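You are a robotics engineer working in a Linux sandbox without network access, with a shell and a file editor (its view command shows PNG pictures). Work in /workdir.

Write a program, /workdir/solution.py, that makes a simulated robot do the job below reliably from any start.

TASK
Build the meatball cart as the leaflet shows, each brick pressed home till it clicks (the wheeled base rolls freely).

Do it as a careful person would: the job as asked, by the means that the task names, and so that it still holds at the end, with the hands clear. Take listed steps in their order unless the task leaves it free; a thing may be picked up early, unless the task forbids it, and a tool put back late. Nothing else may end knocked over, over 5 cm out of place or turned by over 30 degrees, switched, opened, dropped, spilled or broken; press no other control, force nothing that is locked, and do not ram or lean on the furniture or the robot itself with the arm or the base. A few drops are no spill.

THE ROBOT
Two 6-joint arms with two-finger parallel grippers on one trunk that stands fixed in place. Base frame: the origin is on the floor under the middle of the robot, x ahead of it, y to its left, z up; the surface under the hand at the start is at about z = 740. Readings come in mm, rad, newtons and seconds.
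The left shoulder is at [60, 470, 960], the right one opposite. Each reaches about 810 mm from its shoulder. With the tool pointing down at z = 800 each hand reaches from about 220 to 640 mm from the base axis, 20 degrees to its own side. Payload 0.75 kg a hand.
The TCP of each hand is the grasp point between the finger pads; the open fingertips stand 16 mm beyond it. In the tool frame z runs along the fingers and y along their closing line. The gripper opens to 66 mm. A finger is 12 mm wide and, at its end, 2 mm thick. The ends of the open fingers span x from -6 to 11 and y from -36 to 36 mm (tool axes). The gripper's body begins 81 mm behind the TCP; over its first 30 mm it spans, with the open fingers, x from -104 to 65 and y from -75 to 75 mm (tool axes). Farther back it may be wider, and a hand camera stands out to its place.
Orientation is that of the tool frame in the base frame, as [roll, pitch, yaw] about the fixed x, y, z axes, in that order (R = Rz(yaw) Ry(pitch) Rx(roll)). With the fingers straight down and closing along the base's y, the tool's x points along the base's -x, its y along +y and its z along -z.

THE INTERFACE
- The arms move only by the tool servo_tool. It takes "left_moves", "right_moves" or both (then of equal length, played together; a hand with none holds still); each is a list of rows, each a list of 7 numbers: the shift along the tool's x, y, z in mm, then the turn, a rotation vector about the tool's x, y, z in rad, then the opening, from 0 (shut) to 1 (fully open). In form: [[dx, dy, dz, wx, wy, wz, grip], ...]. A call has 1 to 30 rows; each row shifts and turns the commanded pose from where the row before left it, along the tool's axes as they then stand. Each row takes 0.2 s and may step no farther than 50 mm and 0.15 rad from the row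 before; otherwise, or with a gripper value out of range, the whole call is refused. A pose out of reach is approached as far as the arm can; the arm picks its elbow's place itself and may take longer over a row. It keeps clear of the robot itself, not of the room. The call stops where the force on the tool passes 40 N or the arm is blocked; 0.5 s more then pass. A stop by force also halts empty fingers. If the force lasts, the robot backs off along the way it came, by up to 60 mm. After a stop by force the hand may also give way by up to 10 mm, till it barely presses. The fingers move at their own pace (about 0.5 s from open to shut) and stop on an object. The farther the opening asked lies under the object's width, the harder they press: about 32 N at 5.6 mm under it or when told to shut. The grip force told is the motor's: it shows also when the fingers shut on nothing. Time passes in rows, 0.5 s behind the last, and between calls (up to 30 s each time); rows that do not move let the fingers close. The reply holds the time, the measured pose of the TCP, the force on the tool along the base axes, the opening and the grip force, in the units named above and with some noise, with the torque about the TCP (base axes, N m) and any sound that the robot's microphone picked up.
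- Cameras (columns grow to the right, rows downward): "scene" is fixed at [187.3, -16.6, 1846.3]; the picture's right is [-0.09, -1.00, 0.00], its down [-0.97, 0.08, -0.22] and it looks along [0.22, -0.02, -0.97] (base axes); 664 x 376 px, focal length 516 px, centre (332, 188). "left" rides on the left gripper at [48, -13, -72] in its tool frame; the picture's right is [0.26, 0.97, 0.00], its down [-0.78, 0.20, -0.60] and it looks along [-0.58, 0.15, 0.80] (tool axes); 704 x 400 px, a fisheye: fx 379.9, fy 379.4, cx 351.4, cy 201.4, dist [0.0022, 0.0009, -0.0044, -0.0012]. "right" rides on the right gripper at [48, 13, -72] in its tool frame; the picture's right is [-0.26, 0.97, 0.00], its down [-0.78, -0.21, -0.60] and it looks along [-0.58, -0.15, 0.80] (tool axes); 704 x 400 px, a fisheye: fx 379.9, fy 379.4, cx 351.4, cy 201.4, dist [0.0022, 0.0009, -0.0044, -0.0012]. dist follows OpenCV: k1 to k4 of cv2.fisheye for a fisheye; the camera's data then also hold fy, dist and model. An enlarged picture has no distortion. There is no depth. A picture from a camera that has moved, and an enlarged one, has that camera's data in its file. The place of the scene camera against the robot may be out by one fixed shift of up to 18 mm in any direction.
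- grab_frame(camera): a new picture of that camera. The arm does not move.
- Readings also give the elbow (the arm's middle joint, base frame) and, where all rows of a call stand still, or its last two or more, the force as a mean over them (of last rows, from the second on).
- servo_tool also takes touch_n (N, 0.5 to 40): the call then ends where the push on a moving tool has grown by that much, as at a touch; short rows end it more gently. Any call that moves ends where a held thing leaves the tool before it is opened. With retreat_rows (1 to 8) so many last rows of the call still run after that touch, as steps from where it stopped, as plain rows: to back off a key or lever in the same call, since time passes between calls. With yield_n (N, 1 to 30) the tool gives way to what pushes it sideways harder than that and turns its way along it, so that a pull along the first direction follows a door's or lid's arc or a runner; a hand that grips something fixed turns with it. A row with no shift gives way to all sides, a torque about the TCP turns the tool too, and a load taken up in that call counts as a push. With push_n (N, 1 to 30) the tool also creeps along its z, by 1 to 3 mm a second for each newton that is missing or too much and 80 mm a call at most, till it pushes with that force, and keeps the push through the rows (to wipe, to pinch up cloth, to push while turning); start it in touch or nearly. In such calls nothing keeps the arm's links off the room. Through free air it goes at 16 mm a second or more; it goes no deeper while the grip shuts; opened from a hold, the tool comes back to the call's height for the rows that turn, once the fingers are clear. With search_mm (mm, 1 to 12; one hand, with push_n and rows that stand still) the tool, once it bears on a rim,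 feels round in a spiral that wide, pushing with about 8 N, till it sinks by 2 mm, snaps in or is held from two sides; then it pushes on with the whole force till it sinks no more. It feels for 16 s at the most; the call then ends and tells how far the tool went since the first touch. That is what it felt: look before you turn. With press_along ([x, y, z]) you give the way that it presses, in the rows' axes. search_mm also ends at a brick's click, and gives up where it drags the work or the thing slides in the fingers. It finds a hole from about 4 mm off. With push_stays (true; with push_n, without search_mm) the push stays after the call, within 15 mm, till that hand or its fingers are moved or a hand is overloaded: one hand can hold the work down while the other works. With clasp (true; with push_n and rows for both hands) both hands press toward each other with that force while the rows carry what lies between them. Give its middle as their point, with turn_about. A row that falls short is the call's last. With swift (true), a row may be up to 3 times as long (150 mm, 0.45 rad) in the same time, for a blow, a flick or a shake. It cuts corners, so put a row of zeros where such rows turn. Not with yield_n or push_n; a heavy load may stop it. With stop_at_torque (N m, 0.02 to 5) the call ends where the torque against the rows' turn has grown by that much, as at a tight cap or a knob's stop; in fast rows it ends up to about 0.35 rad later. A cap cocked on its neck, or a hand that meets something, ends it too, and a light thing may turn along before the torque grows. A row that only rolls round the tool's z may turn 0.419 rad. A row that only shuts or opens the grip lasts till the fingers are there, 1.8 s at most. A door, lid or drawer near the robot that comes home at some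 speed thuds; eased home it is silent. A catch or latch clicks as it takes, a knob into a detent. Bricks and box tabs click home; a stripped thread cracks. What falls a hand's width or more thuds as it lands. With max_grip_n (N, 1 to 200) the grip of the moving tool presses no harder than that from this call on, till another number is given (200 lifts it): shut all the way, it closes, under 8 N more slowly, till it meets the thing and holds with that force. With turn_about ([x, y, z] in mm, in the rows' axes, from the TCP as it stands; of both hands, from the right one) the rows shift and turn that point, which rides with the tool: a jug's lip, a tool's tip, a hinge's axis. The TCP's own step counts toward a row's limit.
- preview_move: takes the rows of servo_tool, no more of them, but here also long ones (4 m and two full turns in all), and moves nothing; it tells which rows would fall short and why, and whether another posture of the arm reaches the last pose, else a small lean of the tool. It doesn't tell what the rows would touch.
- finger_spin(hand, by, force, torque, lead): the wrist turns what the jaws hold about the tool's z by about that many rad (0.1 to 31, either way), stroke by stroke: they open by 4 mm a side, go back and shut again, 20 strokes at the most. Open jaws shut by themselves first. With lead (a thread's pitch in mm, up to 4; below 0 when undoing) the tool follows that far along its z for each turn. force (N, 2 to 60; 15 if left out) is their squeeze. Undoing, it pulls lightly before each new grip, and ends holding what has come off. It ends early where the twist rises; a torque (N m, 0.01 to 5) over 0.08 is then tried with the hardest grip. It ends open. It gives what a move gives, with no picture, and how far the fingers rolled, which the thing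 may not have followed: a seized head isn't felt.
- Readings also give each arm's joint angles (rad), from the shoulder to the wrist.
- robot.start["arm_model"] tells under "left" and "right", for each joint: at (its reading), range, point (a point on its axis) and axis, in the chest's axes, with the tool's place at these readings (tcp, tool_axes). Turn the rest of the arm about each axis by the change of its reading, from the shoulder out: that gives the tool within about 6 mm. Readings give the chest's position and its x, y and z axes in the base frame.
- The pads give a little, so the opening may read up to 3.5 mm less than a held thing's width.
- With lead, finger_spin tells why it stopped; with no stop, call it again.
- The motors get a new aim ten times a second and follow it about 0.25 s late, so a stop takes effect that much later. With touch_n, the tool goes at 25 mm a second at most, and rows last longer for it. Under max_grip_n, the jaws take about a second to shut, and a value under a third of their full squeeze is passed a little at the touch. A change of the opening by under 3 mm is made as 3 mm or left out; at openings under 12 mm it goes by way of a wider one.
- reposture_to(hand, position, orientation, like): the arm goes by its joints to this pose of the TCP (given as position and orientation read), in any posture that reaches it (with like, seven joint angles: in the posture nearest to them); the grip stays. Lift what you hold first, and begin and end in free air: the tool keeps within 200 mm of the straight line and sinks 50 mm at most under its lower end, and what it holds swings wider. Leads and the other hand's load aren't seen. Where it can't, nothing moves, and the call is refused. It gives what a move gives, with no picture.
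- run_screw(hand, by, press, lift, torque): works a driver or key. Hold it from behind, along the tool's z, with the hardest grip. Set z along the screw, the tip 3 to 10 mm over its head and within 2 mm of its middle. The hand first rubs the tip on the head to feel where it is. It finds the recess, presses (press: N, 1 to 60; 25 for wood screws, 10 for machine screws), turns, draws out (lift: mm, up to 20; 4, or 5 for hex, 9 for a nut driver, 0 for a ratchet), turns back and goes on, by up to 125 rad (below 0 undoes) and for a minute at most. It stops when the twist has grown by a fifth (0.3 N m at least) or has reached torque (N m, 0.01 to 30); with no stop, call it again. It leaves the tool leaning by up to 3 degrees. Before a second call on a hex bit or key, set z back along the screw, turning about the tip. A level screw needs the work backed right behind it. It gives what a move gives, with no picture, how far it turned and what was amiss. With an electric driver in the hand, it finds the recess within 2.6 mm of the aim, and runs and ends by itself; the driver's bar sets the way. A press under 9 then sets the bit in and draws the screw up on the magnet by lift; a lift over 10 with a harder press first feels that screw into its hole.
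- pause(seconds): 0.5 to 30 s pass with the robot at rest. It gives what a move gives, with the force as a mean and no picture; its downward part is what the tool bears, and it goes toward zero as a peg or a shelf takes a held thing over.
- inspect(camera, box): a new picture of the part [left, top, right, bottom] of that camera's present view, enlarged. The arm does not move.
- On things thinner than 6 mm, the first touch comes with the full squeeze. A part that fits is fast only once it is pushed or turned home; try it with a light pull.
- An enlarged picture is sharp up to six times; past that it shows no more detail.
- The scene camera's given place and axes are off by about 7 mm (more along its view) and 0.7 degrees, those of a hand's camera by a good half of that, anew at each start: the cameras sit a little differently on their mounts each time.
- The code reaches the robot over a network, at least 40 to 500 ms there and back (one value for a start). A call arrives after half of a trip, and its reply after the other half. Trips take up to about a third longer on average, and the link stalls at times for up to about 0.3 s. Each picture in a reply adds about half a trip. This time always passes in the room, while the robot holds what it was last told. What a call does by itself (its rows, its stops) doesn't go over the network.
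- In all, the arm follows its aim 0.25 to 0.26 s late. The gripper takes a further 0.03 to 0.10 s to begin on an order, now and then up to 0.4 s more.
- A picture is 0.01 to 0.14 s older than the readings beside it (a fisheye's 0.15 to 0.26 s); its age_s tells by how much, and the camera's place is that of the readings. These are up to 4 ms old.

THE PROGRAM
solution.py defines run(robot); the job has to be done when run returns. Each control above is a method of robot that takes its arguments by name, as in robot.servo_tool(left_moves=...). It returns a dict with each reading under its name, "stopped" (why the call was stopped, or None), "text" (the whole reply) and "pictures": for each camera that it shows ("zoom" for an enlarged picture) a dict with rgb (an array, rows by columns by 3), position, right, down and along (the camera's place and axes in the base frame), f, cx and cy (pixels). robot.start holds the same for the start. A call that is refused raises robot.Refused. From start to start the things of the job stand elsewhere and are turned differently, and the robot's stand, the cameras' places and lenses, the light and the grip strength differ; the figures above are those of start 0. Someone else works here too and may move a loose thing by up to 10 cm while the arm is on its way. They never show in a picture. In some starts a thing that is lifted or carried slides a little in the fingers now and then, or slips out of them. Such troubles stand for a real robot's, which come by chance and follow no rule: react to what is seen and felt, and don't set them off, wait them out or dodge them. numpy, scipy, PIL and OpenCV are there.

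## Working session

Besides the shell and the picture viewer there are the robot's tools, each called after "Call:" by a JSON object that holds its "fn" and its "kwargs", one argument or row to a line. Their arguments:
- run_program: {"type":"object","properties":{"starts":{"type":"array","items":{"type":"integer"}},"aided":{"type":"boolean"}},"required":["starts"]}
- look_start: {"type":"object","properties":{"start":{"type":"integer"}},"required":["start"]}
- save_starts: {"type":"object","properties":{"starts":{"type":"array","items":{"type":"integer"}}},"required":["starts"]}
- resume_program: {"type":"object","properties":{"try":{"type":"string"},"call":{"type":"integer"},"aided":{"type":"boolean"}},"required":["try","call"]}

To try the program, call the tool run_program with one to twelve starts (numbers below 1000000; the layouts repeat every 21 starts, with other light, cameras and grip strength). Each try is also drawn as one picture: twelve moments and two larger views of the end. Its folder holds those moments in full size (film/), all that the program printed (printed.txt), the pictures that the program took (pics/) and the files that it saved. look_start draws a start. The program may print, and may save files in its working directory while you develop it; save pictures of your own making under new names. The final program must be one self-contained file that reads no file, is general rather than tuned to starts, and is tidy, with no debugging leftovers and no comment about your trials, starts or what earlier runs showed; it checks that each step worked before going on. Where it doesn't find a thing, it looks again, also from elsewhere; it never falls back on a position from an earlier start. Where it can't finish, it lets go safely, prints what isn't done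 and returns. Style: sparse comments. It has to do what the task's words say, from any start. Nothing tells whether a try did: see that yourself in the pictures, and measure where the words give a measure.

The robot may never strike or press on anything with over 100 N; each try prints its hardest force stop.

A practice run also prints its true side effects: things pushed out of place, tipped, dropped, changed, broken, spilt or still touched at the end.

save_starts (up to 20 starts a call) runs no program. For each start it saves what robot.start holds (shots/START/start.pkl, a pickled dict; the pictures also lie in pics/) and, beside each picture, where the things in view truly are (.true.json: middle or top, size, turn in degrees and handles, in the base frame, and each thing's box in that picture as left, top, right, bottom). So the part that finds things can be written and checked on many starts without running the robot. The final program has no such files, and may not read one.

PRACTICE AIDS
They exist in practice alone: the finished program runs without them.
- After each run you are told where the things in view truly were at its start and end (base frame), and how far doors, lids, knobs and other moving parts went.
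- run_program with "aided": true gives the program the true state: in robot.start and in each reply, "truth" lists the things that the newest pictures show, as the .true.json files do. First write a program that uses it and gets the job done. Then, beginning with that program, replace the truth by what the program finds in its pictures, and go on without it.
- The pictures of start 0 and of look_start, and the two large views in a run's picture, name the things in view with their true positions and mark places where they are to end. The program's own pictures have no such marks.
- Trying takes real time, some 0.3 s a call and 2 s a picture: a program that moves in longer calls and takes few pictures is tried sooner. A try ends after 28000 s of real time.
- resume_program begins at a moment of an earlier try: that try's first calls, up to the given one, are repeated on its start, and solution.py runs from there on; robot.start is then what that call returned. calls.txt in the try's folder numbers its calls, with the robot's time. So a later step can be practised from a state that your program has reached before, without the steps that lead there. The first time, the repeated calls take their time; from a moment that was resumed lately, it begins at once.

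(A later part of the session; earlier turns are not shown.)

```bash
cd /workdir && cat src/7_scene.py src/8_plan.py
```

```text
# ---------------------------------------------------------------- what is where

CELL, CORNER, CELLS = 5.0, np.array([0.0, -1000.0]), (240, 400)
LEAFLET_WIDTH, LEAFLET_HEIGHT, LEAFLET_LEAN = 420.0, 275.0, 0.38


def cells_of(points):
    index = ((np.asarray(points)[..., :2] - CORNER) // CELL).astype(int).clip(0, np.array(CELLS) - 1)
    return index[..., 0], index[..., 1]


def nearest_turn(W, like, period):
    """W, turned by its part's symmetry so that it is most like another pose."""
    turn = yaw_of(inv(W) @ like)
    return W @ flat(0, 0, 0, turn - wrap(turn, period))


def level(W):
    return flat(W[0, 3], W[1, 3], TABLE, yaw_of(W))


def settled(kind, W, eye=None):
    """A pose put right by what is known of the table; its error lies along the way from the eye."""
    gap = apply(W, kind.corners)[:, 2].min() - TABLE
    if gap < 5:
        ray = EZ if eye is None else W[:3, 3] - eye
        W = shift(*-gap * ray / ray[2]) @ W
    return level(W) if gap < 5 and tilt_of(W) < 0.12 else W


class Part:
    def __init__(self, kind, W):
        self.kind, self.pose, self.votes = kind, W, {}
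        self.misses = []  # the hand's poses at which taking it failed
        self.unseen = False

    @property
    def astray(self):
        """Whether it lies otherwise than upright on the table."""
        return self.pose[2, 3] > TABLE + 0.01 or self.pose[2, 2] < 0.9999

    @property
    def blocks(self):
        if not self.astray:
            return placed_blocks(self.kind.blocks, self.pose)
        points = apply(self.pose, self.kind.corners)
        middle, size, degrees = cv2.minAreaRect(points[:, :2].astype(np.float32))
        return np.array([(*middle, np.radians(degrees), size[0] / 2, size[1] / 2, 0, points[:, 2].max())])


class Scene:
    """The table, the leaflet and the loose parts. One Kalman filter holds the parts' poses and both arms' errors."""

    def __init__(self, hands):
        self.hands, self.parts = hands, []
        self.stock = list(STOCK)  # what ought to stand on the table
        self.last_seen, self.heading = {}, 0.0
        self.cover = spread(*ERRORS, *ERRORS)
        self.postures = [np.zeros(6) for _ in hands]
        self.inset = None  # how far each cell lies inside the table's edge
        self.leaflet, self.leaflet_half = None, 0.0

    def slot(self, owner):
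        if isinstance(owner, Hand):
            return self.hands.index(owner) * len(ERRORS) + np.arange(len(ERRORS))
        return 2 * len(ERRORS) + 3 * self.parts.index(owner) + np.arange(3)

    def add(self, kind, W):
        self.parts.append(Part(kind, level(W)))
        self.cover = block_diag(self.cover, spread(40, 40, 0.5))
        return self.parts[-1]

    def remove(self, part):
        self.cover = np.delete(np.delete(self.cover, self.slot(part), 0), self.slot(part), 1)
        self.parts.remove(part)
        self.last_seen[part.kind] = part.pose

    def loosen(self, part, mm):
        if part in self.parts:
            self.cover[self.slot(part), self.slot(part)] += np.square([mm, mm, mm / 40])

    def near(self, W, reach, without=None):
        return [part for part in self.parts if part is not without and apart(part.pose, W) < reach]

    def of_kind(self, kind):
        return [part for part in self.parts if part.kind is kind]

    def missing(self):
        return [kind for kind in dict.fromkeys(self.stock) if len(self.of_kind(kind)) < self.stock.count(kind)]

    def sensitivity(self, hand, q, point, part=None):
        H = np.zeros((6, len(self.cover)))
        H[:, self.slot(hand)] = hand.arm.levers(q, point)
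        if part:
            H[[0, 1, 5], self.slot(part)] = -1
        return H

    def doubt(self, hand, q, part):
        """How far off a part may appear, in mm."""
        H = self.sensitivity(hand, q, part.pose[:3, 3], part)[:2]
        return np.sqrt(np.trace(H @ self.cover @ H.T))

    def absorb(self, hand, pic, part, fit):
        """Corrects the filter by one sighting."""
        camera = hand.arm.tips(pic.q) @ inv(hand.fingers)
        seen = camera @ fit.T
        miss = gap_between(nearest_turn(seen, part.pose, part.kind.period), part.pose)
        miss[5] *= part.kind.nx > 1
        ray = np.r_[seen[:3, 3] - camera[:3, 3], 0, 0, 0]
        by_size = 0.3 * np.linalg.norm(ray) / (pic.f * np.hypot(*part.kind.half))
        noise = (3 * both_axes(seen[:3, :3]) @ fit.cover @ both_axes(seen[:3, :3]).T
                 + np.outer(ray, ray) * by_size ** 2 + spread(0.15, 0.15, 0.2, 0.004, 0.004, 0.002))
        H = self.sensitivity(hand, pic.q, seen[:3, 3], part)

        def surprise():
            return miss @ np.linalg.solve(H @ self.cover @ H.T + noise, miss)

        if surprise() > 25:
            self.loosen(part, 1 + np.hypot(*miss[:2]) + 40 * abs(miss[5]))
        trace("absorb", pic.call, hand.side, part.kind.name, fit.support, fit.quality, miss, surprise(), np.linalg.norm(ray))  # dbg
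        gain = np.linalg.solve(H @ self.cover @ H.T + noise * max(1, surprise() / 6), H @ self.cover).T
        change = gain @ miss
        self.cover -= gain @ H @ self.cover
        self.cover = (self.cover + self.cover.T) / 2
        for each in self.hands:
            each.arm.correct(each.arm.errors + change[self.slot(each)])
        for each in self.parts:
            x, y, turn = change[self.slot(each)]
            each.pose = pose(rot(EZ * turn) @ each.pose[:3, :3], each.pose[:3, 3] + (x, y, 0))
        if part.kind.form == "base":
            self.heading = yaw_of(part.pose)

    def view(self, hand, pic):
        """The picture from where the filter puts its camera, with what lies off the table masked."""
        n, wobble = self.hands.index(hand), self.slot(hand)[18:]
        keep = np.exp(-np.linalg.norm(pic.q - self.postures[n]) / 0.5)
        self.postures[n] = pic.q
        self.cover[wobble] *= keep
        self.cover[:, wobble] *= keep
        self.cover[wobble, wobble] += (1 - keep ** 2) * ERRORS[18:] ** 2
        hand.arm.correct(np.r_[hand.arm.errors[:18], hand.arm.errors[18:] * keep])
        camera = hand.arm.tips(pic.q) @ inv(hand.fingers)
        H = self.sensitivity(hand, pic.q, camera[:3, 3])[2:5]
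        sigma = np.sqrt(np.diag(H @ self.cover @ H.T)) / (camera[2, 3] - TABLE, 1, 1)
        view = View(pic, camera, min(0.045, 0.005 + 1.5 * sigma.max()), hand.blockers(pic), self.heading)
        if self.inset is not None:
            ground = view.ground()
            view.mask_out((self.inset[cells_of(ground)] <= 0) | (self.leaflet_gaps(ground) < -3))
        return view

    def list_parts(self, hand, pic):
        """Adds to the candidates what one picture of the survey shows."""
        view = self.view(hand, pic)
        for fit in sorted(view.detect(KINDS), key=lambda fit: (STOCK.count(fit.kind), -fit.count)):
            if view.slack > 0.025 and (fit.kind.ny == 1 or fit.quality < 0.7):
                continue
            W = hand.arm.tips(pic.q) @ inv(hand.fingers) @ fit.T
            gaps = [apart(W, part.pose) / (12 + min(40, 3 * self.doubt(hand, pic.q, part)) * (part.kind is fit.kind))
                    for part in self.parts]
            part = self.parts[np.argmin(gaps)] if min(gaps, default=1) < 1 else self.add(fit.kind, W)
            for kind, vote in fit.votes.items():
                part.votes[kind] = part.votes.get(kind, 0) + vote
            if part.kind is not fit.kind and max(part.votes, key=part.votes.get) is fit.kind:
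                part.kind, part.pose = fit.kind, level(W)
                self.loosen(part, 10)
            if part.kind is fit.kind:
                self.absorb(hand, pic, part, fit)
        return view

    def take_stock(self):
        """Keeps the candidates that best make up the leaflet's parts."""
        votes = np.array([[part.votes.get(kind, 0) for kind in STOCK] for part in self.parts]).reshape(-1, len(STOCK))
        chosen = {self.parts[a]: STOCK[b] for a, b in zip(*linear_sum_assignment(-votes)) if votes[a, b] > 0.35}
        for part in list(self.parts):
            note("  ", part.kind.name, part.pose[:2, 3].round(), round(np.degrees(yaw_of(part.pose))), {k.name[:9]: round(float(v), 1) for k, v in part.votes.items()}, "" if chosen.get(part) is part.kind else "-> " + (chosen[part].name if part in chosen else "dropped")) if chosen.get(part) is not part.kind else 0  # dbg
            if part not in chosen:
                self.remove(part)
            elif part.kind is not chosen[part]:
                part.kind = chosen[part]
                self.loosen(part, 6)

    def chart(self, views):
        """Finds the table's top and the foot of the leaflet."""
        wood, rim = np.zeros(CELLS, bool), np.zeros(CELLS, bool)
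        for view in views:
            ground = view.ground()
            near = np.linalg.norm(ground - view.camera[:3, 3], axis=-1) < 800
            wood[cells_of(ground[swell(view.wood, -2) & near])] = True
            for blob in blobs(swell(swell(view.colour["white"], 2), -2)):
                if blob.sum() > 1800:
                    rim[cells_of(ground[blob & near & swell(view.wood, 5)])] = True
        top = max(blobs(swell(swell(wood, -2), 2)), key=np.sum)
        hull = cv2.convexHull(np.argwhere(top)[:, ::-1].astype(np.int32))
        top = cv2.fillConvexPoly(np.zeros(CELLS, np.uint8), hull, 1)
        self.inset = cv2.distanceTransform(swell(top, 1).astype(np.uint8), cv2.DIST_L2, 5) * CELL
        points = (np.argwhere(rim) + 0.5) * CELL + CORNER
        points = points[points[:, 0] > 420]
        while len(points) > 20:
            lines = [(np.sum(np.abs(depths - d) < 4), yaw, d) for yaw in np.arange(-0.4, 0.41, 0.01)
                     for depths in [points @ (np.cos(yaw), np.sin(yaw))]
                     for d in [np.argmax(np.bincount((depths / 4).astype(int).clip(0))) * 4 + 2]]
            count, yaw, d = max(lines)
            if count < 20:
                break
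            local = apply(inv(flat(0, 0, 0, yaw) @ shift(d)), np.c_[points, np.zeros(len(points))])
            low, high = np.percentile(local[np.abs(local[:, 0]) < 4, 1], (1, 99))
            self.leaflet = flat(0, 0, 0, yaw) @ shift(d - 3, (low + high) / 2, TABLE)
            self.leaflet_half = LEAFLET_WIDTH / 2 + abs(LEAFLET_WIDTH - high + low) / 2 + 5
            points = points[local[:, 0] < -25]

    def learn(self, shots):
        """Calibrates the arms on the survey's pictures, then reads the pictures again."""
        for hand, pic in shots:
            self.list_parts(hand, pic)
        self.chart(self.view(hand, pic) for hand, pic in shots)
        for part in list(self.parts):
            self.remove(part)
        self.cover *= 2
        for hand, pic in shots:
            self.list_parts(hand, pic)
        self.take_stock()
        self.last_seen.clear()

    def track(self, view, part, doubt, closely):
        """Fits a known part near where it ought to be."""
        kind, span = part.kind, 1.5 * np.clip(round(1 + 1.3 * doubt), 2, 5)
        others = [other for other in self.near(part.pose, 120, part) if part.astray or other.astray]
        if part.astray:
            return view.fit_freely(kind, part.pose, others)
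        turns = kind.turns if kind.form == "round" else np.array([-1.5, 0, 1.5]) / np.hypot(*kind.half)
        fit = view.fit(kind, part.pose, span, turns, view.taken, 2, others)
        if closely and kind.form == "base":
            rolled = [view.fit(kind, part.pose @ shift(x), 7.5, turns, view.taken, 1, others) for x in (-PITCH, PITCH)]
            return max(fit, *rolled, key=lambda each: view.agreement(each) + 3000 * each.support + 300 * (each is fit))
        return fit

    def study(self, hand, pic, focus=None, sought=None, around=None):
        """Brings the parts in a picture up to date, and may seek a fallen one around a point. Returns their fits."""
        view, fits = self.view(hand, pic), {}
        self.loosen(focus, 1.0)
        for part in sorted(self.parts, key=lambda part: (not part.astray, part is not focus)):
            shown = view.cover(part.kind, part.pose) & ~view.covered & ~view.taken
            if shown.sum() < 60:
                continue
            fit = self.track(view, part, self.doubt(hand, pic.q, part), part is focus)
            trace("track", pic.call, part.kind, fit.T, fit.support, fit.quality, fit.count, fit.share, part is focus, view.blockers)  # dbg
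            note("  weak", round(fit.support, 2), round(fit.match, 2), round(fit.count)) if part is focus and (fit.support * fit.match < 0.5 or fit.count < 35) else 0  # dbg
            if fit.quality > 0.5 or (fit.support * fit.match > 0.42 and fit.count > 25 and part is focus):
                fits[part] = fit
                view.taken |= swell(fit.mask, 2)
            elif share(view.wood, shown) > 0.7 and shown.sum() > 0.4 * fit.mask.sum() and fit.share > 0.3:
                note("gone:", part.kind.name, part.pose[:2, 3].round(), pic.call)  # dbg
                self.remove(part)
            else:
                view.taken |= shown & (fit.share < 0.4)
        for fit in view.detect(list(dict.fromkeys(self.stock))):
            others = sorted((part for part in self.of_kind(fit.kind) if part not in fits and not part.astray),
                            key=lambda part: apart(part.pose, fit.pose))
            there = [part for part in self.parts if apart(part.pose, fit.pose) < 12]
            if others and others[0] in there:
                part = others[0]
            elif fit.quality < 0.68 or any(part in fits or part.kind in fit.votes for part in there):
                continue
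            elif fit.kind in self.missing():
                part = self.add(fit.kind, fit.pose)
            elif others and apart(others[0].pose, fit.pose) < 130:
                part = others[0]
            else:
                continue
            note("MOVED", part.kind.name, round(apart(part.pose, fit.pose))) if apart(part.pose, fit.pose) > 15 else 0  # dbg
            note("found:", part.kind.name, part.pose[:2, 3].round(), "->", fit.pose[:2, 3].round(), round(fit.quality, 2), pic.call)  # dbg
            trace("track", pic.call, part.kind, fit.T, fit.support, fit.quality, fit.count, fit.share, part is focus, view.blockers)  # dbg
            self.loosen(part, apart(part.pose, fit.pose) + 5)
            part.pose = nearest_turn(level(fit.pose), part.pose, part.kind.period)
            fits[part] = fit
        if sought in self.missing() and sought in self.last_seen and self.of_kind(self.stock[0]):
            stray = max(blobs(swell(view.colour[sought.colour] & ~view.taken, -2)), key=np.sum, default=view.wood)
            middle = view.on_plane(np.argwhere(stray).mean(0)[::-1], TABLE + 20) if around is None else around
            fit = view.seek(sought, middle, self.near(shift(*middle), 260), fits)
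            note("FALLEN", *((round(fit.quality, 2), round(fit.count), fit.pose[:3, 3].round(), round(tilt_of(fit.pose), 2)) if fit else ()))  # dbg
            trace("track", pic.call, sought, fit.T, fit.support, fit.quality, fit.count, 1, True, view.blockers) if fit else 0  # dbg
< truncated lines 284-357 >
... 5.0, 3.5, 2.5)  # how far each finger may stand off before it shuts


def leaning(offset, height, tilt):
    return pose(rot(EY * tilt) @ DOWN, (offset, 0, height))


def faces(kind):
    """The yaws at which the fingers can shut on a part, with its half sizes along and between them."""
    for yaw in np.arange(0, 6.28, np.pi / 8 if kind.form == "round" else np.pi / 2):
        length, side = kind.half if abs(np.cos(yaw)) > 0.5 else kind.half[::-1]
        if side < 32:
            yield yaw, length, side


def body_grasps(kind):
    for yaw, length, side in faces(kind):
        by_lip = kind is SLOPE and side > length
        most = {"round": 2, "slope": 4}.get(kind.form, length - 5)
        overlaps = {BASE: (7,), SLOPE: (13,), WINDOW: (13, 11.3, 6.5)}.get(kind, (13, 9.5, 6.5) if kind.height > PLATE else (13,))
        for offset, overlap, tilt in itertools.product((0, 2, -2, 4, -4, 6, -6, 12, -12, 20, -20), overlaps, TILTS):
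            if abs(offset) <= most:
                height = max(0 if by_lip else kind.height - overlap, 0.8 + 5 * abs(np.sin(tilt)))
                cost = 0.35 * (13 - overlap) + 6 * (side > 30) + 2 * (side > length) + 14 * by_lip
                yield Grasp(flat(0, 0, 0, yaw) @ leaning(offset, height, tilt), 2 * side, offset, cost, kind.form == "round")


def stud_grasps(kind):
    """Across two studs, for a part that lies far out or is hemmed in."""
    studs = np.array([block for block in kind.blocks if block[3] == STUD_R])
    for (a, b), tilt in itertools.product(itertools.permutations(studs[:, :2], 2), TILTS):
        middle, width = (a + b) / 2, round(np.hypot(*(b - a)) + 2 * STUD_R, 1)
        if np.hypot(*middle) < 9 and width < 58:
            offset, frame = np.clip(-8 * tilt, -3.8, 3.8), flat(*middle, kind.height, np.arctan2(*(b - a)[::-1]) + np.pi / 2)
            T = frame @ leaning(offset, 0.5 + 5 * abs(np.sin(tilt)), tilt)
            room = min(block_gaps(apply(T, hand_points(width + 2 * gap)), studs).min() for gap in (1.5, 3.5))
            if room > 0.15:
                yield Grasp(T, width, offset, 14 + np.hypot(*middle) / 4 + 4 * excess(1.5, room), on_studs=True)


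@functools.cache
def grasps(kind):
    return sorted([*body_grasps(kind), *stud_grasps(kind)], key=lambda grasp: grasp.cost)


@functools.cache
def tumbles(kind):
    """Grasps from every side, for a part that has fallen over."""
    found = []
    for (yaw, length, side), angle, depth in itertools.product(faces(kind), np.arange(-31, 32) * np.pi / 32, (3, 0, -3, -6)):
        middle = 2.5 if kind is SLOPE and side > length else kind.height / 2
        T = flat(0, 0, middle, yaw) @ leaning(0, 0, angle) @ shift(z=depth)
        if abs(angle) > 1 or T[2, 3] > 0.8 + 5 * abs(np.sin(angle)):
            found.append(Grasp(T, 2 * side, 0, 4 - depth / 2 + 6 * (side > 30), kind.form == "round"))
    return found


def turns_of(kind):
    return [flat(0, 0, 0, yaw) for yaw in np.arange(0, 6.28, kind.period)]


class Move:
    """A hand takes a part with some grasp and opening, and brings it to a goal."""

    def __init__(self, cost, hand, part, grasp, opening, goal=None):
        self.cost, self.hand, self.part, self.grasp, self.opening, self.goal = cost, hand, part, grasp, opening, goal


def best(moves):
    return min((move for move in moves if move and move.cost < NO_WAY), key=lambda move: move.cost, default=None)


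def distances(points, point):
    return np.linalg.norm((points - point)[..., :2], axis=-1)


def excess(value, limit):
    return np.maximum(value - limit, 0)


def berth(kind):
    """How far from the cart's middle a part has to lie: the late ones are taken beside a tall cart."""
    return 130.0 if kind in (WINDOW, ROOF, RIDGE, SLOPE, LAMP) else 95.0


def headroom(X, opening):
    """How far the hand stays over the table; the fingertips may touch it."""
    points = hand_points(round(min(opening, OPEN), 1))
    heights = apply(X, points)[:, 2] - TABLE
    return heights[points[:, 2] < -20].min() - 5 if heights.min() > -0.5 else -1.0


class Planner:
    def __init__(self, scene):
        self.scene = scene
        self.builder, self.site = None, None

    def room(self, X, opening, blocks):
        """How far the open hand stays from everything at a pose."""
        return min(self.scene.clearance(apply(X, hand_points(round(min(opening, OPEN), 1))), blocks), headroom(X, opening))

    def strain(self, hand, X, reach=REACH):
        """A cost for postures near the arm's limits."""
        if not (hand.arm.reaches(X, reach) and hand.arm.reaches(shift(z=45) @ X, STRETCH - 5)):
            return NO_WAY
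        q = np.abs(hand.arm.joints(X))
        return max(0, hand.arm.extent(X) - 535) / 15 + 0.3 * q[5] + 8 * max(0, q[5] - 2.7) + q[3]

    def take(self, hand, part, grasp, W=None):
        X, opening = (part.pose if W is None else W) @ grasp.pose, None
        cost = self.strain(hand, X) + 10 * abs(X[2, 1]) if X[2, 2] < -0.4 and abs(X[2, 1]) < 0.7 else NO_WAY
        if cost < NO_WAY:
            blocks = self.scene.blocks(part)
            for gap in grasp.gaps:
                opening = min(grasp.width + 2 * gap, OPEN)
                room = self.room(X, opening, blocks)
                if room > min(gap, 4):
                    break
            cost += 0.4 * (7 - gap) + 2.5 * max(0, 3 - room) + NO_WAY * (room < 0.8)
            cost += sum(12 * np.exp(-rows_needed(X, miss, 40, 0.4)) for miss in part.misses)
        return Move(grasp.cost + cost, hand, part, grasp, opening)

    def seat_cost(self, hand, X, width):
        cost = self.strain(hand, X, PUSH_REACH)
        if cost < NO_WAY:
            room = self.room(X, width + 4, self.scene.blocks())
            cost += 2 * max(0, 3.5 - room) + NO_WAY * (room < 1.0)
        return cost

    def seatings(self, hand, cart, kind, place):
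        """The grasps with which a part can be pressed on, each with its cost and the part's pose on the cart."""
        found, blindness = [], {}

        def cost_of(grasp, T):
            cost = self.seat_cost(hand, cart.pose @ T @ grasp.pose, grasp.width)
            yaw = round(yaw_of(T @ grasp.pose @ pose(DOWN)) * 8 / np.pi) % 16
            if cost < NO_WAY and yaw not in blindness:
                blockers = [(finger_shape(grasp.width), hand.fingers), (kind.shape, hand.fingers @ inv(grasp.pose))]
                edges = visible_edges(hand.pic, cart.kind.shape, hand.fingers @ inv(shift(z=8) @ T @ grasp.pose), blockers)
                blindness[yaw] = 8 * np.exp(-(edges[2] <= HOLE).sum() / 100)
            return cost + blindness.get(yaw, 0)

        for grasp in grasps(kind):
            if abs(grasp.tilt) < 0.2 and abs(grasp.offset) < 8 and grasp.cost < 14 and grasp.width < 60:
                cost, T = min(((cost_of(grasp, place @ turn), place @ turn) for turn in turns_of(kind)),
                              key=lambda option: option[0])
                if cost < NO_WAY:
                    found.append((grasp, cost + 20 * abs(grasp.tilt) + 0.3 * abs(grasp.offset), T))
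        return sorted(found, key=lambda option: option[0].cost + option[1])

    def thumb_pose(self, hand, cart, spot):
        """The pose on the cart of shut fingertips that press on a spot, or None."""
        poses = [flat(*spot, yaw) @ pose(DOWN) for yaw in np.arange(4) * np.pi / 2]
        costs = [self.seat_cost(hand, shift(z=STUD_H + 2) @ cart.pose @ T, 0) for T in poses]
        return poses[np.argmin(costs)] if min(costs) < NO_WAY else None

    def direct(self, hand, part, seatings, W=None):
        """The best way to take a part straight to its seat."""
        chosen = Move(NO_WAY, hand, part, None, None)
        for grasp, cost, T in seatings:
            if grasp.cost + cost > chosen.cost:
                break
            move = self.take(hand, part, grasp, W)
            move.cost, move.goal = move.cost + cost, T
            chosen = best([chosen, move]) or chosen
        return chosen

    def takes(self, part):
        """For each hand and lean of the hand, the best ways to take a part."""
        found = {}
        for hand, grasp in itertools.product(self.scene.hands, grasps(part.kind) + (tumbles(part.kind) if part.astray else [])):
            key = hand, grasp.tilt
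            if key not in found or grasp.cost < found[key].cost:
                move = self.take(hand, part, grasp)
                found[key] = best([move, found.get(key, move)]) or move
        return sorted((move for move in found.values() if move.cost < NO_WAY), key=lambda move: move.cost)

    def spots(self):
        """Points on the table, with their distances from its edge and from the leaflet."""
        scene = self.scene
        spots = np.array([(x, y, TABLE) for x in range(150, 760, 10) for y in range(-850, 851, 10)], float)
        spots = spots[scene.inset[cells_of(spots)] > 0]
        return spots, scene.inset[cells_of(spots)], scene.leaflet_gaps(spots)

    def set_down(self, take, rest, spots, costs, blocks, yaws, judge, patience):
        """Completes a move with the best of some spots that the hand can serve; judge adds a cost for what follows."""
        hand, chosen, X = take.hand, None, shift(z=TABLE) @ rest @ take.grasp.pose
        if X[2, 2] > -0.3 or abs(X[2, 1]) > 0.3 or headroom(X, take.grasp.width + 10) < 3:
            return None
        left = distances(spots, hand.arm.shoulder) < REACH + 5 + 215 * np.hypot(*X[:2, 2])
        while patience >= 0 and left.any():
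            n = np.flatnonzero(left)[costs[left].argmin()]
            if costs[n] >= NO_WAY or chosen and take.cost + costs[n] + 1.5 > chosen.cost:
                break
            goals, before = [flat(*spots[n], yaw) @ rest for yaw in yaws(spots[n])], patience
            strains = [self.strain(hand, W @ take.grasp.pose) for W in goals]
            for m in np.argsort(strains)[:3 + 9 * (rest[2, 2] < 0.99)]:
                W = goals[m] @ take.grasp.pose
                if strains[m] < NO_WAY and self.scene.clearance(apply(W, hand_points(round(take.grasp.width + 10, 1))), blocks) > 6:
                    patience -= 1
                    move = copy.copy(take)
                    move.cost, move.goal = take.cost + costs[n] + strains[m] + judge(goals[m]), goals[m]
                    chosen = best([move, chosen or move])
            left &= distances(spots, spots[n]) > (1 if patience < before else 15)
        return chosen

    def transfer(self, part, judge=lambda W: 0.0, avoid=(), takes=None, rests=(np.eye(4),), ignore=()):
        """A move that brings a part to a free spot within the building hand's reach, or at least nearer to it."""
        spots, inset, leaflet = self.spots()
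        size = max(distances(apply(rest, part.kind.corners), 0).max() for rest in rests)
        others = [other for other in self.scene.parts if other is not part and other not in ignore]
        gaps = block_gaps(spots, np.array([other.blocks[0] for other in others]).reshape(-1, 7)).min(1, initial=500) - size
        radius, inner = distances(spots, self.builder.arm.shoulder), 300 if rests[0][2, 2] > 0.5 else 430
        costs = (excess(radius, 520) / 12 + excess(inner, radius) / 10 + excess(45, gaps) / 5 + excess(80, inset - size) / 12
                 + distances(spots, part.pose[:3, 3]) / 200 + NO_WAY * ((gaps < 14) | (inset < size + 20) | (leaflet < size + 30)))
        berths = [self.site] + [other.pose for other in others if other.kind.name == "cart"]
        for W, keep_off in [*((W, berth(part.kind)) for W in berths), *((W, 85) for W in avoid)]:
            spare = distances(spots, W[:3, 3]) - size - keep_off
            costs += excess(40, spare) / 10 + NO_WAY * (spare < 5)
        yaws, blocks = np.arange(12) * np.pi / 6, self.scene.blocks(part, *ignore)
        return best(self.set_down(take, rest, spots, costs, blocks, lambda spot: yaws, judge, 8)
                    for take in (self.takes(part) if takes is None else takes) for rest in rests)

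    def rescue(self, part, takes=None):
        """A move that sets a part upright on the table, or else lays it so that the next move can."""
        takes, kind = self.takes(part) if takes is None else takes, part.kind

        def facing(W):
            return 10 + 10 * W[:2, 2] @ unit((W[:3, 3] - self.builder.arm.shoulder)[:2])

        move = self.transfer(part, takes=takes)
        for angle in (0.15, 0.6, 1.3, np.pi / 2) if kind.height == PLATE else (0.15, np.pi / 2):
            rests = [rest @ turn for rest in kind.sides(angle) for turn in turns_of(kind)]
            move = move or self.transfer(part, facing, takes=takes, rests=rests)
        return move

    def way_for(self, part):
        """A move that takes away a neighbour of a part that cannot be gripped, or else of the spot that it needs."""
        loose = [other for other in self.scene.parts if other is not part and other.kind.form != "base"]
        wish = self.transfer(part, ignore=loose) if part.kind.form != "base" else None
        W = wish.goal if wish else part.pose
        neighbours = sorted((other for other in loose if apart(other.pose, W) < 150), key=lambda other: apart(other.pose, W))
        return next(filter(None, (self.transfer(other, avoid=[W]) for other in neighbours)), None)

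    def in_the_way(self, points):
        """For points on the table, how far inside the cart's berth there each loose part would lie."""
        parts = [part for part in self.scene.parts if part.kind.form != "base"]
        gaps = block_gaps(points, np.array([part.blocks[0] for part in parts]).reshape(-1, 7))
        return parts, np.array([berth(part.kind) for part in parts]) - gaps

    def choose_site(self, base):
        """Picks the hand that will build, and a roomy place where the base points at its shoulder."""
        spots, inset, leaflet = self.spots()
        parts, inside = self.in_the_way(spots)
        crowding = 5 * (inside > 0).sum(1) + (inside + 40).clip(0, 40).sum(1) / 25
        moves = []
        for take in self.takes(base):
            shoulder = take.hand.arm.shoulder
            radius = distances(spots, shoulder)
            far = sum(distances(part.pose[:3, 3], shoulder) > 560 for part in parts)
            costs = (far + crowding + excess(np.abs(radius - 410), 20) / 10 + excess(180, inset) / 3.5 + excess(200, leaflet) / 12
                     + excess(150, np.abs(spots[:, 1]) + 0.5 * spots[:, 0] - 250) / 15 + distances(spots, base.pose[:3, 3]) / 300
                     + NO_WAY * ((radius > 485) | (inset < 95) | (leaflet < 110)))

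            def yaws(spot):
                return np.arctan2(*(spot - shoulder)[1::-1]) + np.array([-0.4, 0.4, np.pi - 0.4, np.pi + 0.4])

            moves.append(self.set_down(take, np.eye(4), spots, costs, np.zeros((0, 7)), yaws, lambda W: 0.0, 4))
        move = best(moves)
        self.builder = move.hand if move else self.scene.hands[int(base.pose[1, 3] < 0)]
        self.site = move.goal if move else base.pose
        return move
```

```bash
cd /workdir && cat src/1_geom.py src/2_shapes.py; cat dev/res.sh; cat dev/ed.py; ls; ls runs 2>/dev/null | tail -20
```

```text
"""Builds the meatball cart of the leaflet from the loose bricks on the table."""
import contextlib
import copy
import functools
import itertools

import cv2
import numpy as np
from scipy.linalg import block_diag
from scipy.optimize import linear_sum_assignment
from scipy.spatial import ConvexHull
from scipy.spatial.transform import Rotation

EX, EY, EZ = np.eye(3)


# ---------------------------------------------------------------- poses

def rot(vector):
    return cv2.Rodrigues(np.asarray(vector, float))[0]


def rotvec(R):
    return Rotation.from_matrix(R).as_rotvec()


def pose(R=np.eye(3), p=(0, 0, 0)):
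    T = np.eye(4)
    T[:3, :3], T[:3, 3] = R, p
    return T


def shift(x=0.0, y=0.0, z=0.0):
    return pose(p=(x, y, z))


def flat(x, y, z, yaw):
    return pose(rot(EZ * yaw), (x, y, z))


def inv(T):
    return pose(T[:3, :3].T, -T[:3, :3].T @ T[:3, 3])


def apply(T, points):
    return np.asarray(points, float) @ T[:3, :3].T + T[:3, 3]


def twist(T):
    return np.r_[T[:3, 3], rotvec(T[:3, :3])]


def from_twist(v):
    return pose(rot(v[3:]), v[:3])


def yaw_of(T):
    return np.arctan2(T[1, 0] - T[0, 1], T[0, 0] + T[1, 1])


def tilt_of(T):
    return np.arccos(np.clip(T[2, 2], -1, 1))


def unit(v):
    return v / (np.linalg.norm(v, axis=-1, keepdims=True) + 1e-12)


def wrap(angle, period=2 * np.pi):
    return (angle + period / 2) % period - period / 2


def box_corners(x0, x1, y0, y1, z0, z1):
    return np.array(list(itertools.product((x0, x1), (y0, y1), (z0, z1))), float)


def circle(n):
    a = (np.arange(n) + 0.5) * 2 * np.pi / n
    return np.c_[np.cos(a), np.sin(a), np.zeros(n)]


def gap_between(A, B):
    """The shift and the turn from pose A to pose B, in the base's axes."""
    return np.r_[B[:3, 3] - A[:3, 3], rotvec(B[:3, :3] @ A[:3, :3].T)]


def between(A, B, t):
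    gap = gap_between(A, B) * t
    return pose(rot(gap[3:]) @ A[:3, :3], A[:3, 3] + gap[:3])


def apart(A, B):
    return np.hypot(*(A[:2, 3] - B[:2, 3]))


def both_axes(R):
    return np.kron(np.eye(2), R)


# ---------------------------------------------------------------- the parts

PITCH, BRICK, PLATE, PLAY = 16.0, 19.2, 6.4, 0.2
STUD_R, HOLE_R, STUD_H = 4.7, 2.75, 4.3
DECK, WHEEL_R, AXLE = 31.6, 14.5, 49.0
EDGE, HOLE, RIM, FOOT = range(4)


class Shape:
    """Convex solids and upright cylinders, with samples along their edges."""

    def __init__(self):
        self.hulls, self.planes = [], []
        self.cylinders = np.zeros((0, 5))
        self.points, self.tangents = np.zeros((0, 3)), np.zeros((0, 3))
        self.kinds = np.zeros(0, int)

    def add_edge(self, points, tangents, kind=EDGE):
        self.points = np.vstack([self.points, points])
        self.tangents = np.vstack([self.tangents, np.broadcast_to(tangents, np.shape(points))])
        self.kinds = np.r_[self.kinds, np.broadcast_to(kind, len(points))]

    def add_line(self, a, b, kind=EDGE):
        a, b = np.array(a, float), np.array(b, float)
        n = max(2, int(np.linalg.norm(b - a) / 1.6))
        self.add_edge(a + np.outer((np.arange(n) + 1) / (n + 1), b - a), unit(b - a), kind)

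    def add_ring(self, centre, radius, kind, n=12):
        self.add_edge(centre + radius * circle(n), np.cross(EZ, circle(n)), kind)

    def add_hull(self, corners):
        self.hulls.append(np.array(corners, float))
        self.planes.append(np.unique(ConvexHull(corners).equations.round(5), axis=0))

    def add_prism(self, outline, half_width):
        """A convex outline of (x, z) points, drawn out along y."""
        self.add_hull([(x, y, z) for x, z in outline for y in (-half_width, half_width)])
        floor = min(z for _, z in outline)
        for (x0, z0), (x1, z1) in zip(outline, outline[1:] + outline[:1]):
            if abs(x0) == outline[1][0]:
                self.add_line((x0, -half_width, z0), (x0, half_width, z0), FOOT if z0 == floor else EDGE)
            for y in (-half_width, half_width):
                self.add_line((x0, y, z0), (x1, y, z1), FOOT if z0 == z1 == floor else EDGE)

    def add_stud(self, x, y, z):
        self.cylinders = np.vstack([self.cylinders, (x, y, STUD_R, z, z + STUD_H)])
        self.add_ring((x, y, z + STUD_H), HOLE_R, HOLE)
        self.add_ring((x, y, z + STUD_H), STUD_R, RIM)

    def add_shape(self, other, T):
        for corners in other.hulls:
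            self.add_hull(apply(T, corners))
        c = other.cylinders.copy()
        c[:, :2] = c[:, :2] @ T[:2, :2].T + T[:2, 3]
        c[:, 3:] += T[2, 3]
        self.cylinders = np.vstack([self.cylinders, c])
        self.add_edge(apply(T, other.points), other.tangents @ T[:3, :3].T, other.kinds)

    def hides(self, eye, points, grow=-0.12):
        """Which points lie behind the solids, as seen from the eye."""
        ray = points - eye
        hidden = np.zeros(len(points), bool)
        with np.errstate(divide="ignore", invalid="ignore"):
            for planes in self.planes:
                slope = ray @ planes[:, :3].T
                t = (grow - planes[:, :3] @ eye - planes[:, 3]) / np.where(slope == 0, 1e-12, slope)
                enter = np.where(slope < 0, t, 0).max(1)
                hidden |= enter < np.where(slope >= 0, t, 1).min(1).clip(max=1)
            if len(self.cylinders):
                c, ray = self.cylinders, ray[~hidden]
                off = eye[:2] - c[:, :2]
                a = (ray[:, :2] ** 2).sum(1)[:, None]
                b = ray[:, :2] @ off.T
                root = np.sqrt(b * b - a * ((off ** 2).sum(1) - (c[:, 2] + grow) ** 2))
                t0, t1 = (c[:, 3] - grow - eye[2]) / ray[:, 2:], (c[:, 4] + grow - eye[2]) / ray[:, 2:]
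                enter = np.maximum((-b - root) / a, np.minimum(t0, t1)).clip(min=0)
                leave = np.minimum((-b + root) / a, np.maximum(t0, t1)).clip(max=1)
                hidden[~hidden] = (enter < leave).any(1)
        return hidden

    def edges(self, eye):
        """The edge samples that face the eye, with the flanks of round bodies."""
        points, tangents, kinds = [self.points], [self.tangents], [self.kinds]
        for x, y, r, z0, z1 in self.cylinders[self.cylinders[:, 2] > STUD_R + 1]:
            d = eye[:2] - (x, y)
            if np.linalg.norm(d) > r + 1:
                z = np.linspace(z0 + 1, z1 - 1, 11)
                for side in (-1, 1):
                    a = np.arctan2(d[1], d[0]) + side * np.arccos(r / np.linalg.norm(d))
                    points.append(np.outer(z, EZ) + (x + r * np.cos(a), y + r * np.sin(a), 0))
                    tangents.append(np.tile(EZ, (len(z), 1)))
                    kinds.append(np.full(len(z), EDGE))
        points, tangents, kinds = np.vstack(points), np.vstack(tangents), np.concatenate(kinds)
        seen = ~self.hides(eye, points)
        return points[seen], tangents[seen], kinds[seen]

    def lying(self, W):
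        """A copy whose foot is what lies lowest at a pose."""
        shape, heights = copy.copy(self), self.points @ W[2, :3]
        shape.kinds = np.where(self.kinds % FOOT > 0, self.kinds, np.where(heights < heights.min() + 1.5, FOOT, EDGE))
        return shape

    def solids(self):
        ring = circle(20)
        return self.hulls + [np.vstack([ring * r + (x, y, z) for z in (z0, z1)]) for x, y, r, z0, z1 in self.cylinders]


def placed_blocks(blocks, T):
    """Blocks are rounded posts: x, y, yaw, two half sizes, corner radius, top."""
    blocks = np.array(blocks, float)
    blocks[:, :2] = blocks[:, :2] @ T[:2, :2].T + T[:2, 3]
    blocks[:, 2] += yaw_of(T)
    blocks[:, 6] += T[2, 3]
    return blocks


def block_gaps(points, blocks):
    """The distance of every point from every block."""
    x, y, yaw, a, b, r, top = blocks.T
    dx, dy = points[:, :1] - x, points[:, 1:2] - y
    u = np.abs(dx * np.cos(yaw) + dy * np.sin(yaw)) - a + r
    v = np.abs(dy * np.cos(yaw) - dx * np.sin(yaw)) - b + r
    side = np.hypot(u.clip(min=0), v.clip(min=0)) + np.maximum(u, v).clip(max=0) - r
    above = points[:, 2:] - top
    return np.hypot(side.clip(min=0), above.clip(min=0)) + np.maximum(side, above).clip(max=0)


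class Kind:
    """A sort of part; its frame lies in the middle of its underside, x along nx."""

    def __init__(self, name, colour, form, nx, ny, height):
        self.name, self.colour, self.form = name, colour, form
        self.nx, self.ny, self.height = nx, ny, height
        self.half = a, b = np.array([nx, ny]) * PITCH / 2 - PLAY
        self.period = np.pi * (2 if form == "slope" else 1 if nx != ny else 1 / 2 if nx > 1 else 1 / 8)
        self.turns = np.array([-2, 0, 2]) / np.hypot(a, b)
        self.shape = shape = Shape()
        self.blocks = [(0, 0, 0, a, b, 0, height)]
        if form == "round":
            shape.cylinders = np.array([(0, 0, a, 0, height)])
            shape.add_ring((0, 0, height), a, EDGE, 24 * nx)
            shape.add_ring((0, 0, 0), a, FOOT, 24 * nx)
            self.blocks = [(0, 0, 0, a, a, a, height)]
            self.turns = np.arange(-4, 5) * np.pi / 18 if nx > 1 else np.zeros(1)
        elif form == "slope":
            shape.add_prism([(-a, 0), (a, 0), (a, 3.8), (-8, height), (-a, height)], b)
        else:
            low = height - PLATE if form == "base" else 0
            shape.add_prism([(-a, low), (a, low), (a, height), (-a, height)], b)
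        if form == "base":
            tyre = WHEEL_R * circle(16)[:, [0, 2, 1]]
            for x, side in itertools.product((-AXLE, AXLE), (-1, 1)):
                shape.add_hull(np.vstack([tyre + (x, side * y, WHEEL_R) for y in (33, 45)]))
                self.blocks.append((x, side * 39, 0, WHEEL_R, 6, 0, 2 * WHEEL_R))
        self.bulk = shape.solids()
        self.colours = [colour] * len(self.bulk)
        sole = [np.linspace(-h, h, int(h / 5) + 2) for h in (a, 45 if form == "base" else b)]
        self.sole = np.vstack([circle(12) * a, 0 * EZ]) if form == "round" else np.array(list(itertools.product(*sole, [0])))
        self.studs = [((i - (nx - 1) / 2) * PITCH, (j - (ny - 1) / 2) * PITCH)
                      for i in range(1 if form == "slope" else nx) for j in range(ny)]
        for x, y in self.studs:
            shape.add_stud(x, y, height)
            self.blocks.append((x, y, 0, STUD_R, STUD_R, STUD_R, height + STUD_H))

    def corners(self):
        return np.vstack(self.shape.solids())

    def resting(self, R):
        """The part's pose when it is turned so and lies with its middle over the origin."""
        points = self.corners @ R.T
        return pose(R, -np.r_[(points.min(0) + points.max(0))[:2] / 2, points[:, 2].min()])

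    def sides(self, angle=np.pi / 2):
        """Its poses when tipped by an angle, to each side that makes a difference."""
        yaws = np.arange(0, self.period - 0.01, np.pi / 8 if self.form == "round" else np.pi / 2)
        return [self.resting(rot(EY * angle) @ rot(EZ * yaw)) for yaw in yaws]

    def joined(self, kind, T):
        """This assembly with one more part."""
        whole = copy.deepcopy(self)
        whole.name, whole.colour = "cart", "any"
        whole.height = max(self.height, T[2, 3] + kind.height)
        blocks, shape = placed_blocks(kind.blocks, T), whole.shape
        bare = (block_gaps(shape.points, blocks[:1])[:, 0] > 1) | (shape.points[:, 2] < T[2, 3] + 1) | (shape.kinds % FOOT == 0)
        shape.points, shape.tangents, shape.kinds = shape.points[bare], shape.tangents[bare], shape.kinds[bare]
        shape.add_shape(kind.shape, T)
        whole.bulk = [*self.bulk, *(apply(T, corners) for corners in kind.bulk)]
        whole.colours = self.colours + kind.colours
        whole.blocks = np.vstack([self.blocks, blocks])
        return whole


BASE = Kind("wheeled base", "dark", "base", 8, 4, DECK)
BLUE = Kind("blue 2x4 brick", "blue", "box", 4, 2, BRICK)
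BAR = Kind("white 1x4 brick", "white", "box", 4, 1, BRICK)
GREEN = Kind("green round brick", "green", "round", 2, 2, BRICK)
COUNTER = Kind("yellow 3x4 plate", "yellow", "box", 4, 3, PLATE)
GREY = Kind("grey round brick", "grey", "round", 2, 2, BRICK)
LID = Kind("black 2x2 plate", "dark", "box", 2, 2, PLATE)
BOWLS = Kind("white round brick", "white", "round", 2, 2, BRICK)
ORANGE = Kind("orange 2x2 brick", "orange", "box", 2, 2, BRICK)
CHILLI = Kind("red 1x1 round brick", "red", "round", 1, 1, BRICK)
SOY = Kind("brown 1x1 round brick", "brown", "round", 1, 1, BRICK)
WINDOW = Kind("window frame", "white", "box", 4, 1, 2 * BRICK)
ROOF = Kind("red 2x8 plate", "red", "box", 8, 2, PLATE)
RIDGE = Kind("white 2x2 brick", "white", "box", 2, 2, BRICK)
SLOPE = Kind("red sloped brick", "red", "slope", 3, 2, BRICK)
LAMP = Kind("yellow round brick", "yellow", "round", 2, 2, BRICK)


def seat(along, across, plates, quarter_turns=0):
    """A part's pose on the base: its middle in studs from the corner stud, its level in plates."""
    return flat((along - 3.5) * PITCH, (across - 1.5) * PITCH, DECK + plates * PLATE, quarter_turns * np.pi / 2)


# The leaflet: step, part, place.
LEAFLET = [
    (2, BLUE, seat(0.5, 1.5, 0, 1)), (2, BLUE, seat(6.5, 1.5, 0, 1)),
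    (3, BAR, seat(3.5, 0, 0)), (3, GREEN, seat(3.5, 2.5, 0)),
    (4, COUNTER, seat(1, 1.5, 3, 1)), (4, COUNTER, seat(6, 1.5, 3, 1)),
    (5, GREY, seat(3.5, 2.5, 3)), (5, LID, seat(3.5, 2.5, 6)),
    (6, BOWLS, seat(5.5, 0.5, 4)), (6, ORANGE, seat(1.5, 1.5, 4)),
    (7, CHILLI, seat(2, 0, 4)), (7, SOY, seat(5, 3, 4)),
    (8, WINDOW, seat(0, 1.5, 4, 1)), (8, WINDOW, seat(7, 1.5, 4, 1)),
    (9, ROOF, seat(3.5, 1.5, 10)),
    (10, RIDGE, seat(3.5, 1.5, 11)), (10, SLOPE, seat(1, 1.5, 11, 2)), (10, SLOPE, seat(6, 1.5, 11)),
    (11, LAMP, seat(3.5, 1.5, 14)),
]
STOCK = [BASE] + [kind for _, kind, _ in LEAFLET]
KINDS = list(dict.fromkeys(STOCK))


@functools.cache
def cart_with(count):
    """The cart when so many of the leaflet's parts are on it."""
    return cart_with(count - 1).joined(*LEAFLET[count - 1][1:]) if count else BASE
#!/bin/bash
# res.sh [run call]
if [ -n "$1" ]; then sed "s/^RESUME=None/RESUME=('$1',$2)/" /workdir/dev/sol_full.py > /workdir/solution.py; else cp /workdir/dev/sol_full.py /workdir/solution.py; fi
python3 -c "exec(open('/workdir/solution.py').read())"
def sub(f,a,b):
    f='/workdir/src/'+f+'.py';s=open(f).read(); assert s.count(a)==1,(f,a,s.count(a)); open(f,'w').write(s.replace(a,b))
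def cut(f,a,b,new):
    "replace from the start of a up to (not including) b; b=None: to the end"
    f='/workdir/src/'+f+'.py';s=open(f).read(); assert s.count(a)==1,(f,a,s.count(a));i=s.index(a);j=len(s) if b is None else s.index(b,i+1)
    open(f,'w').write(s[:i]+new+s[j:])
dev
mont.py
pics
runs
shots
solution.py
src
src_025
src_029
src_036
start0
035_start15
036_start17
036_start18
037_start17
037_start18
037_start19
037_start2
037_start21
037_start24
037_start25
037_start27
038_start22
038_start23
038_start26
038_start28
038_start29
038_start30
038_start31
038_start32
038_start48
```

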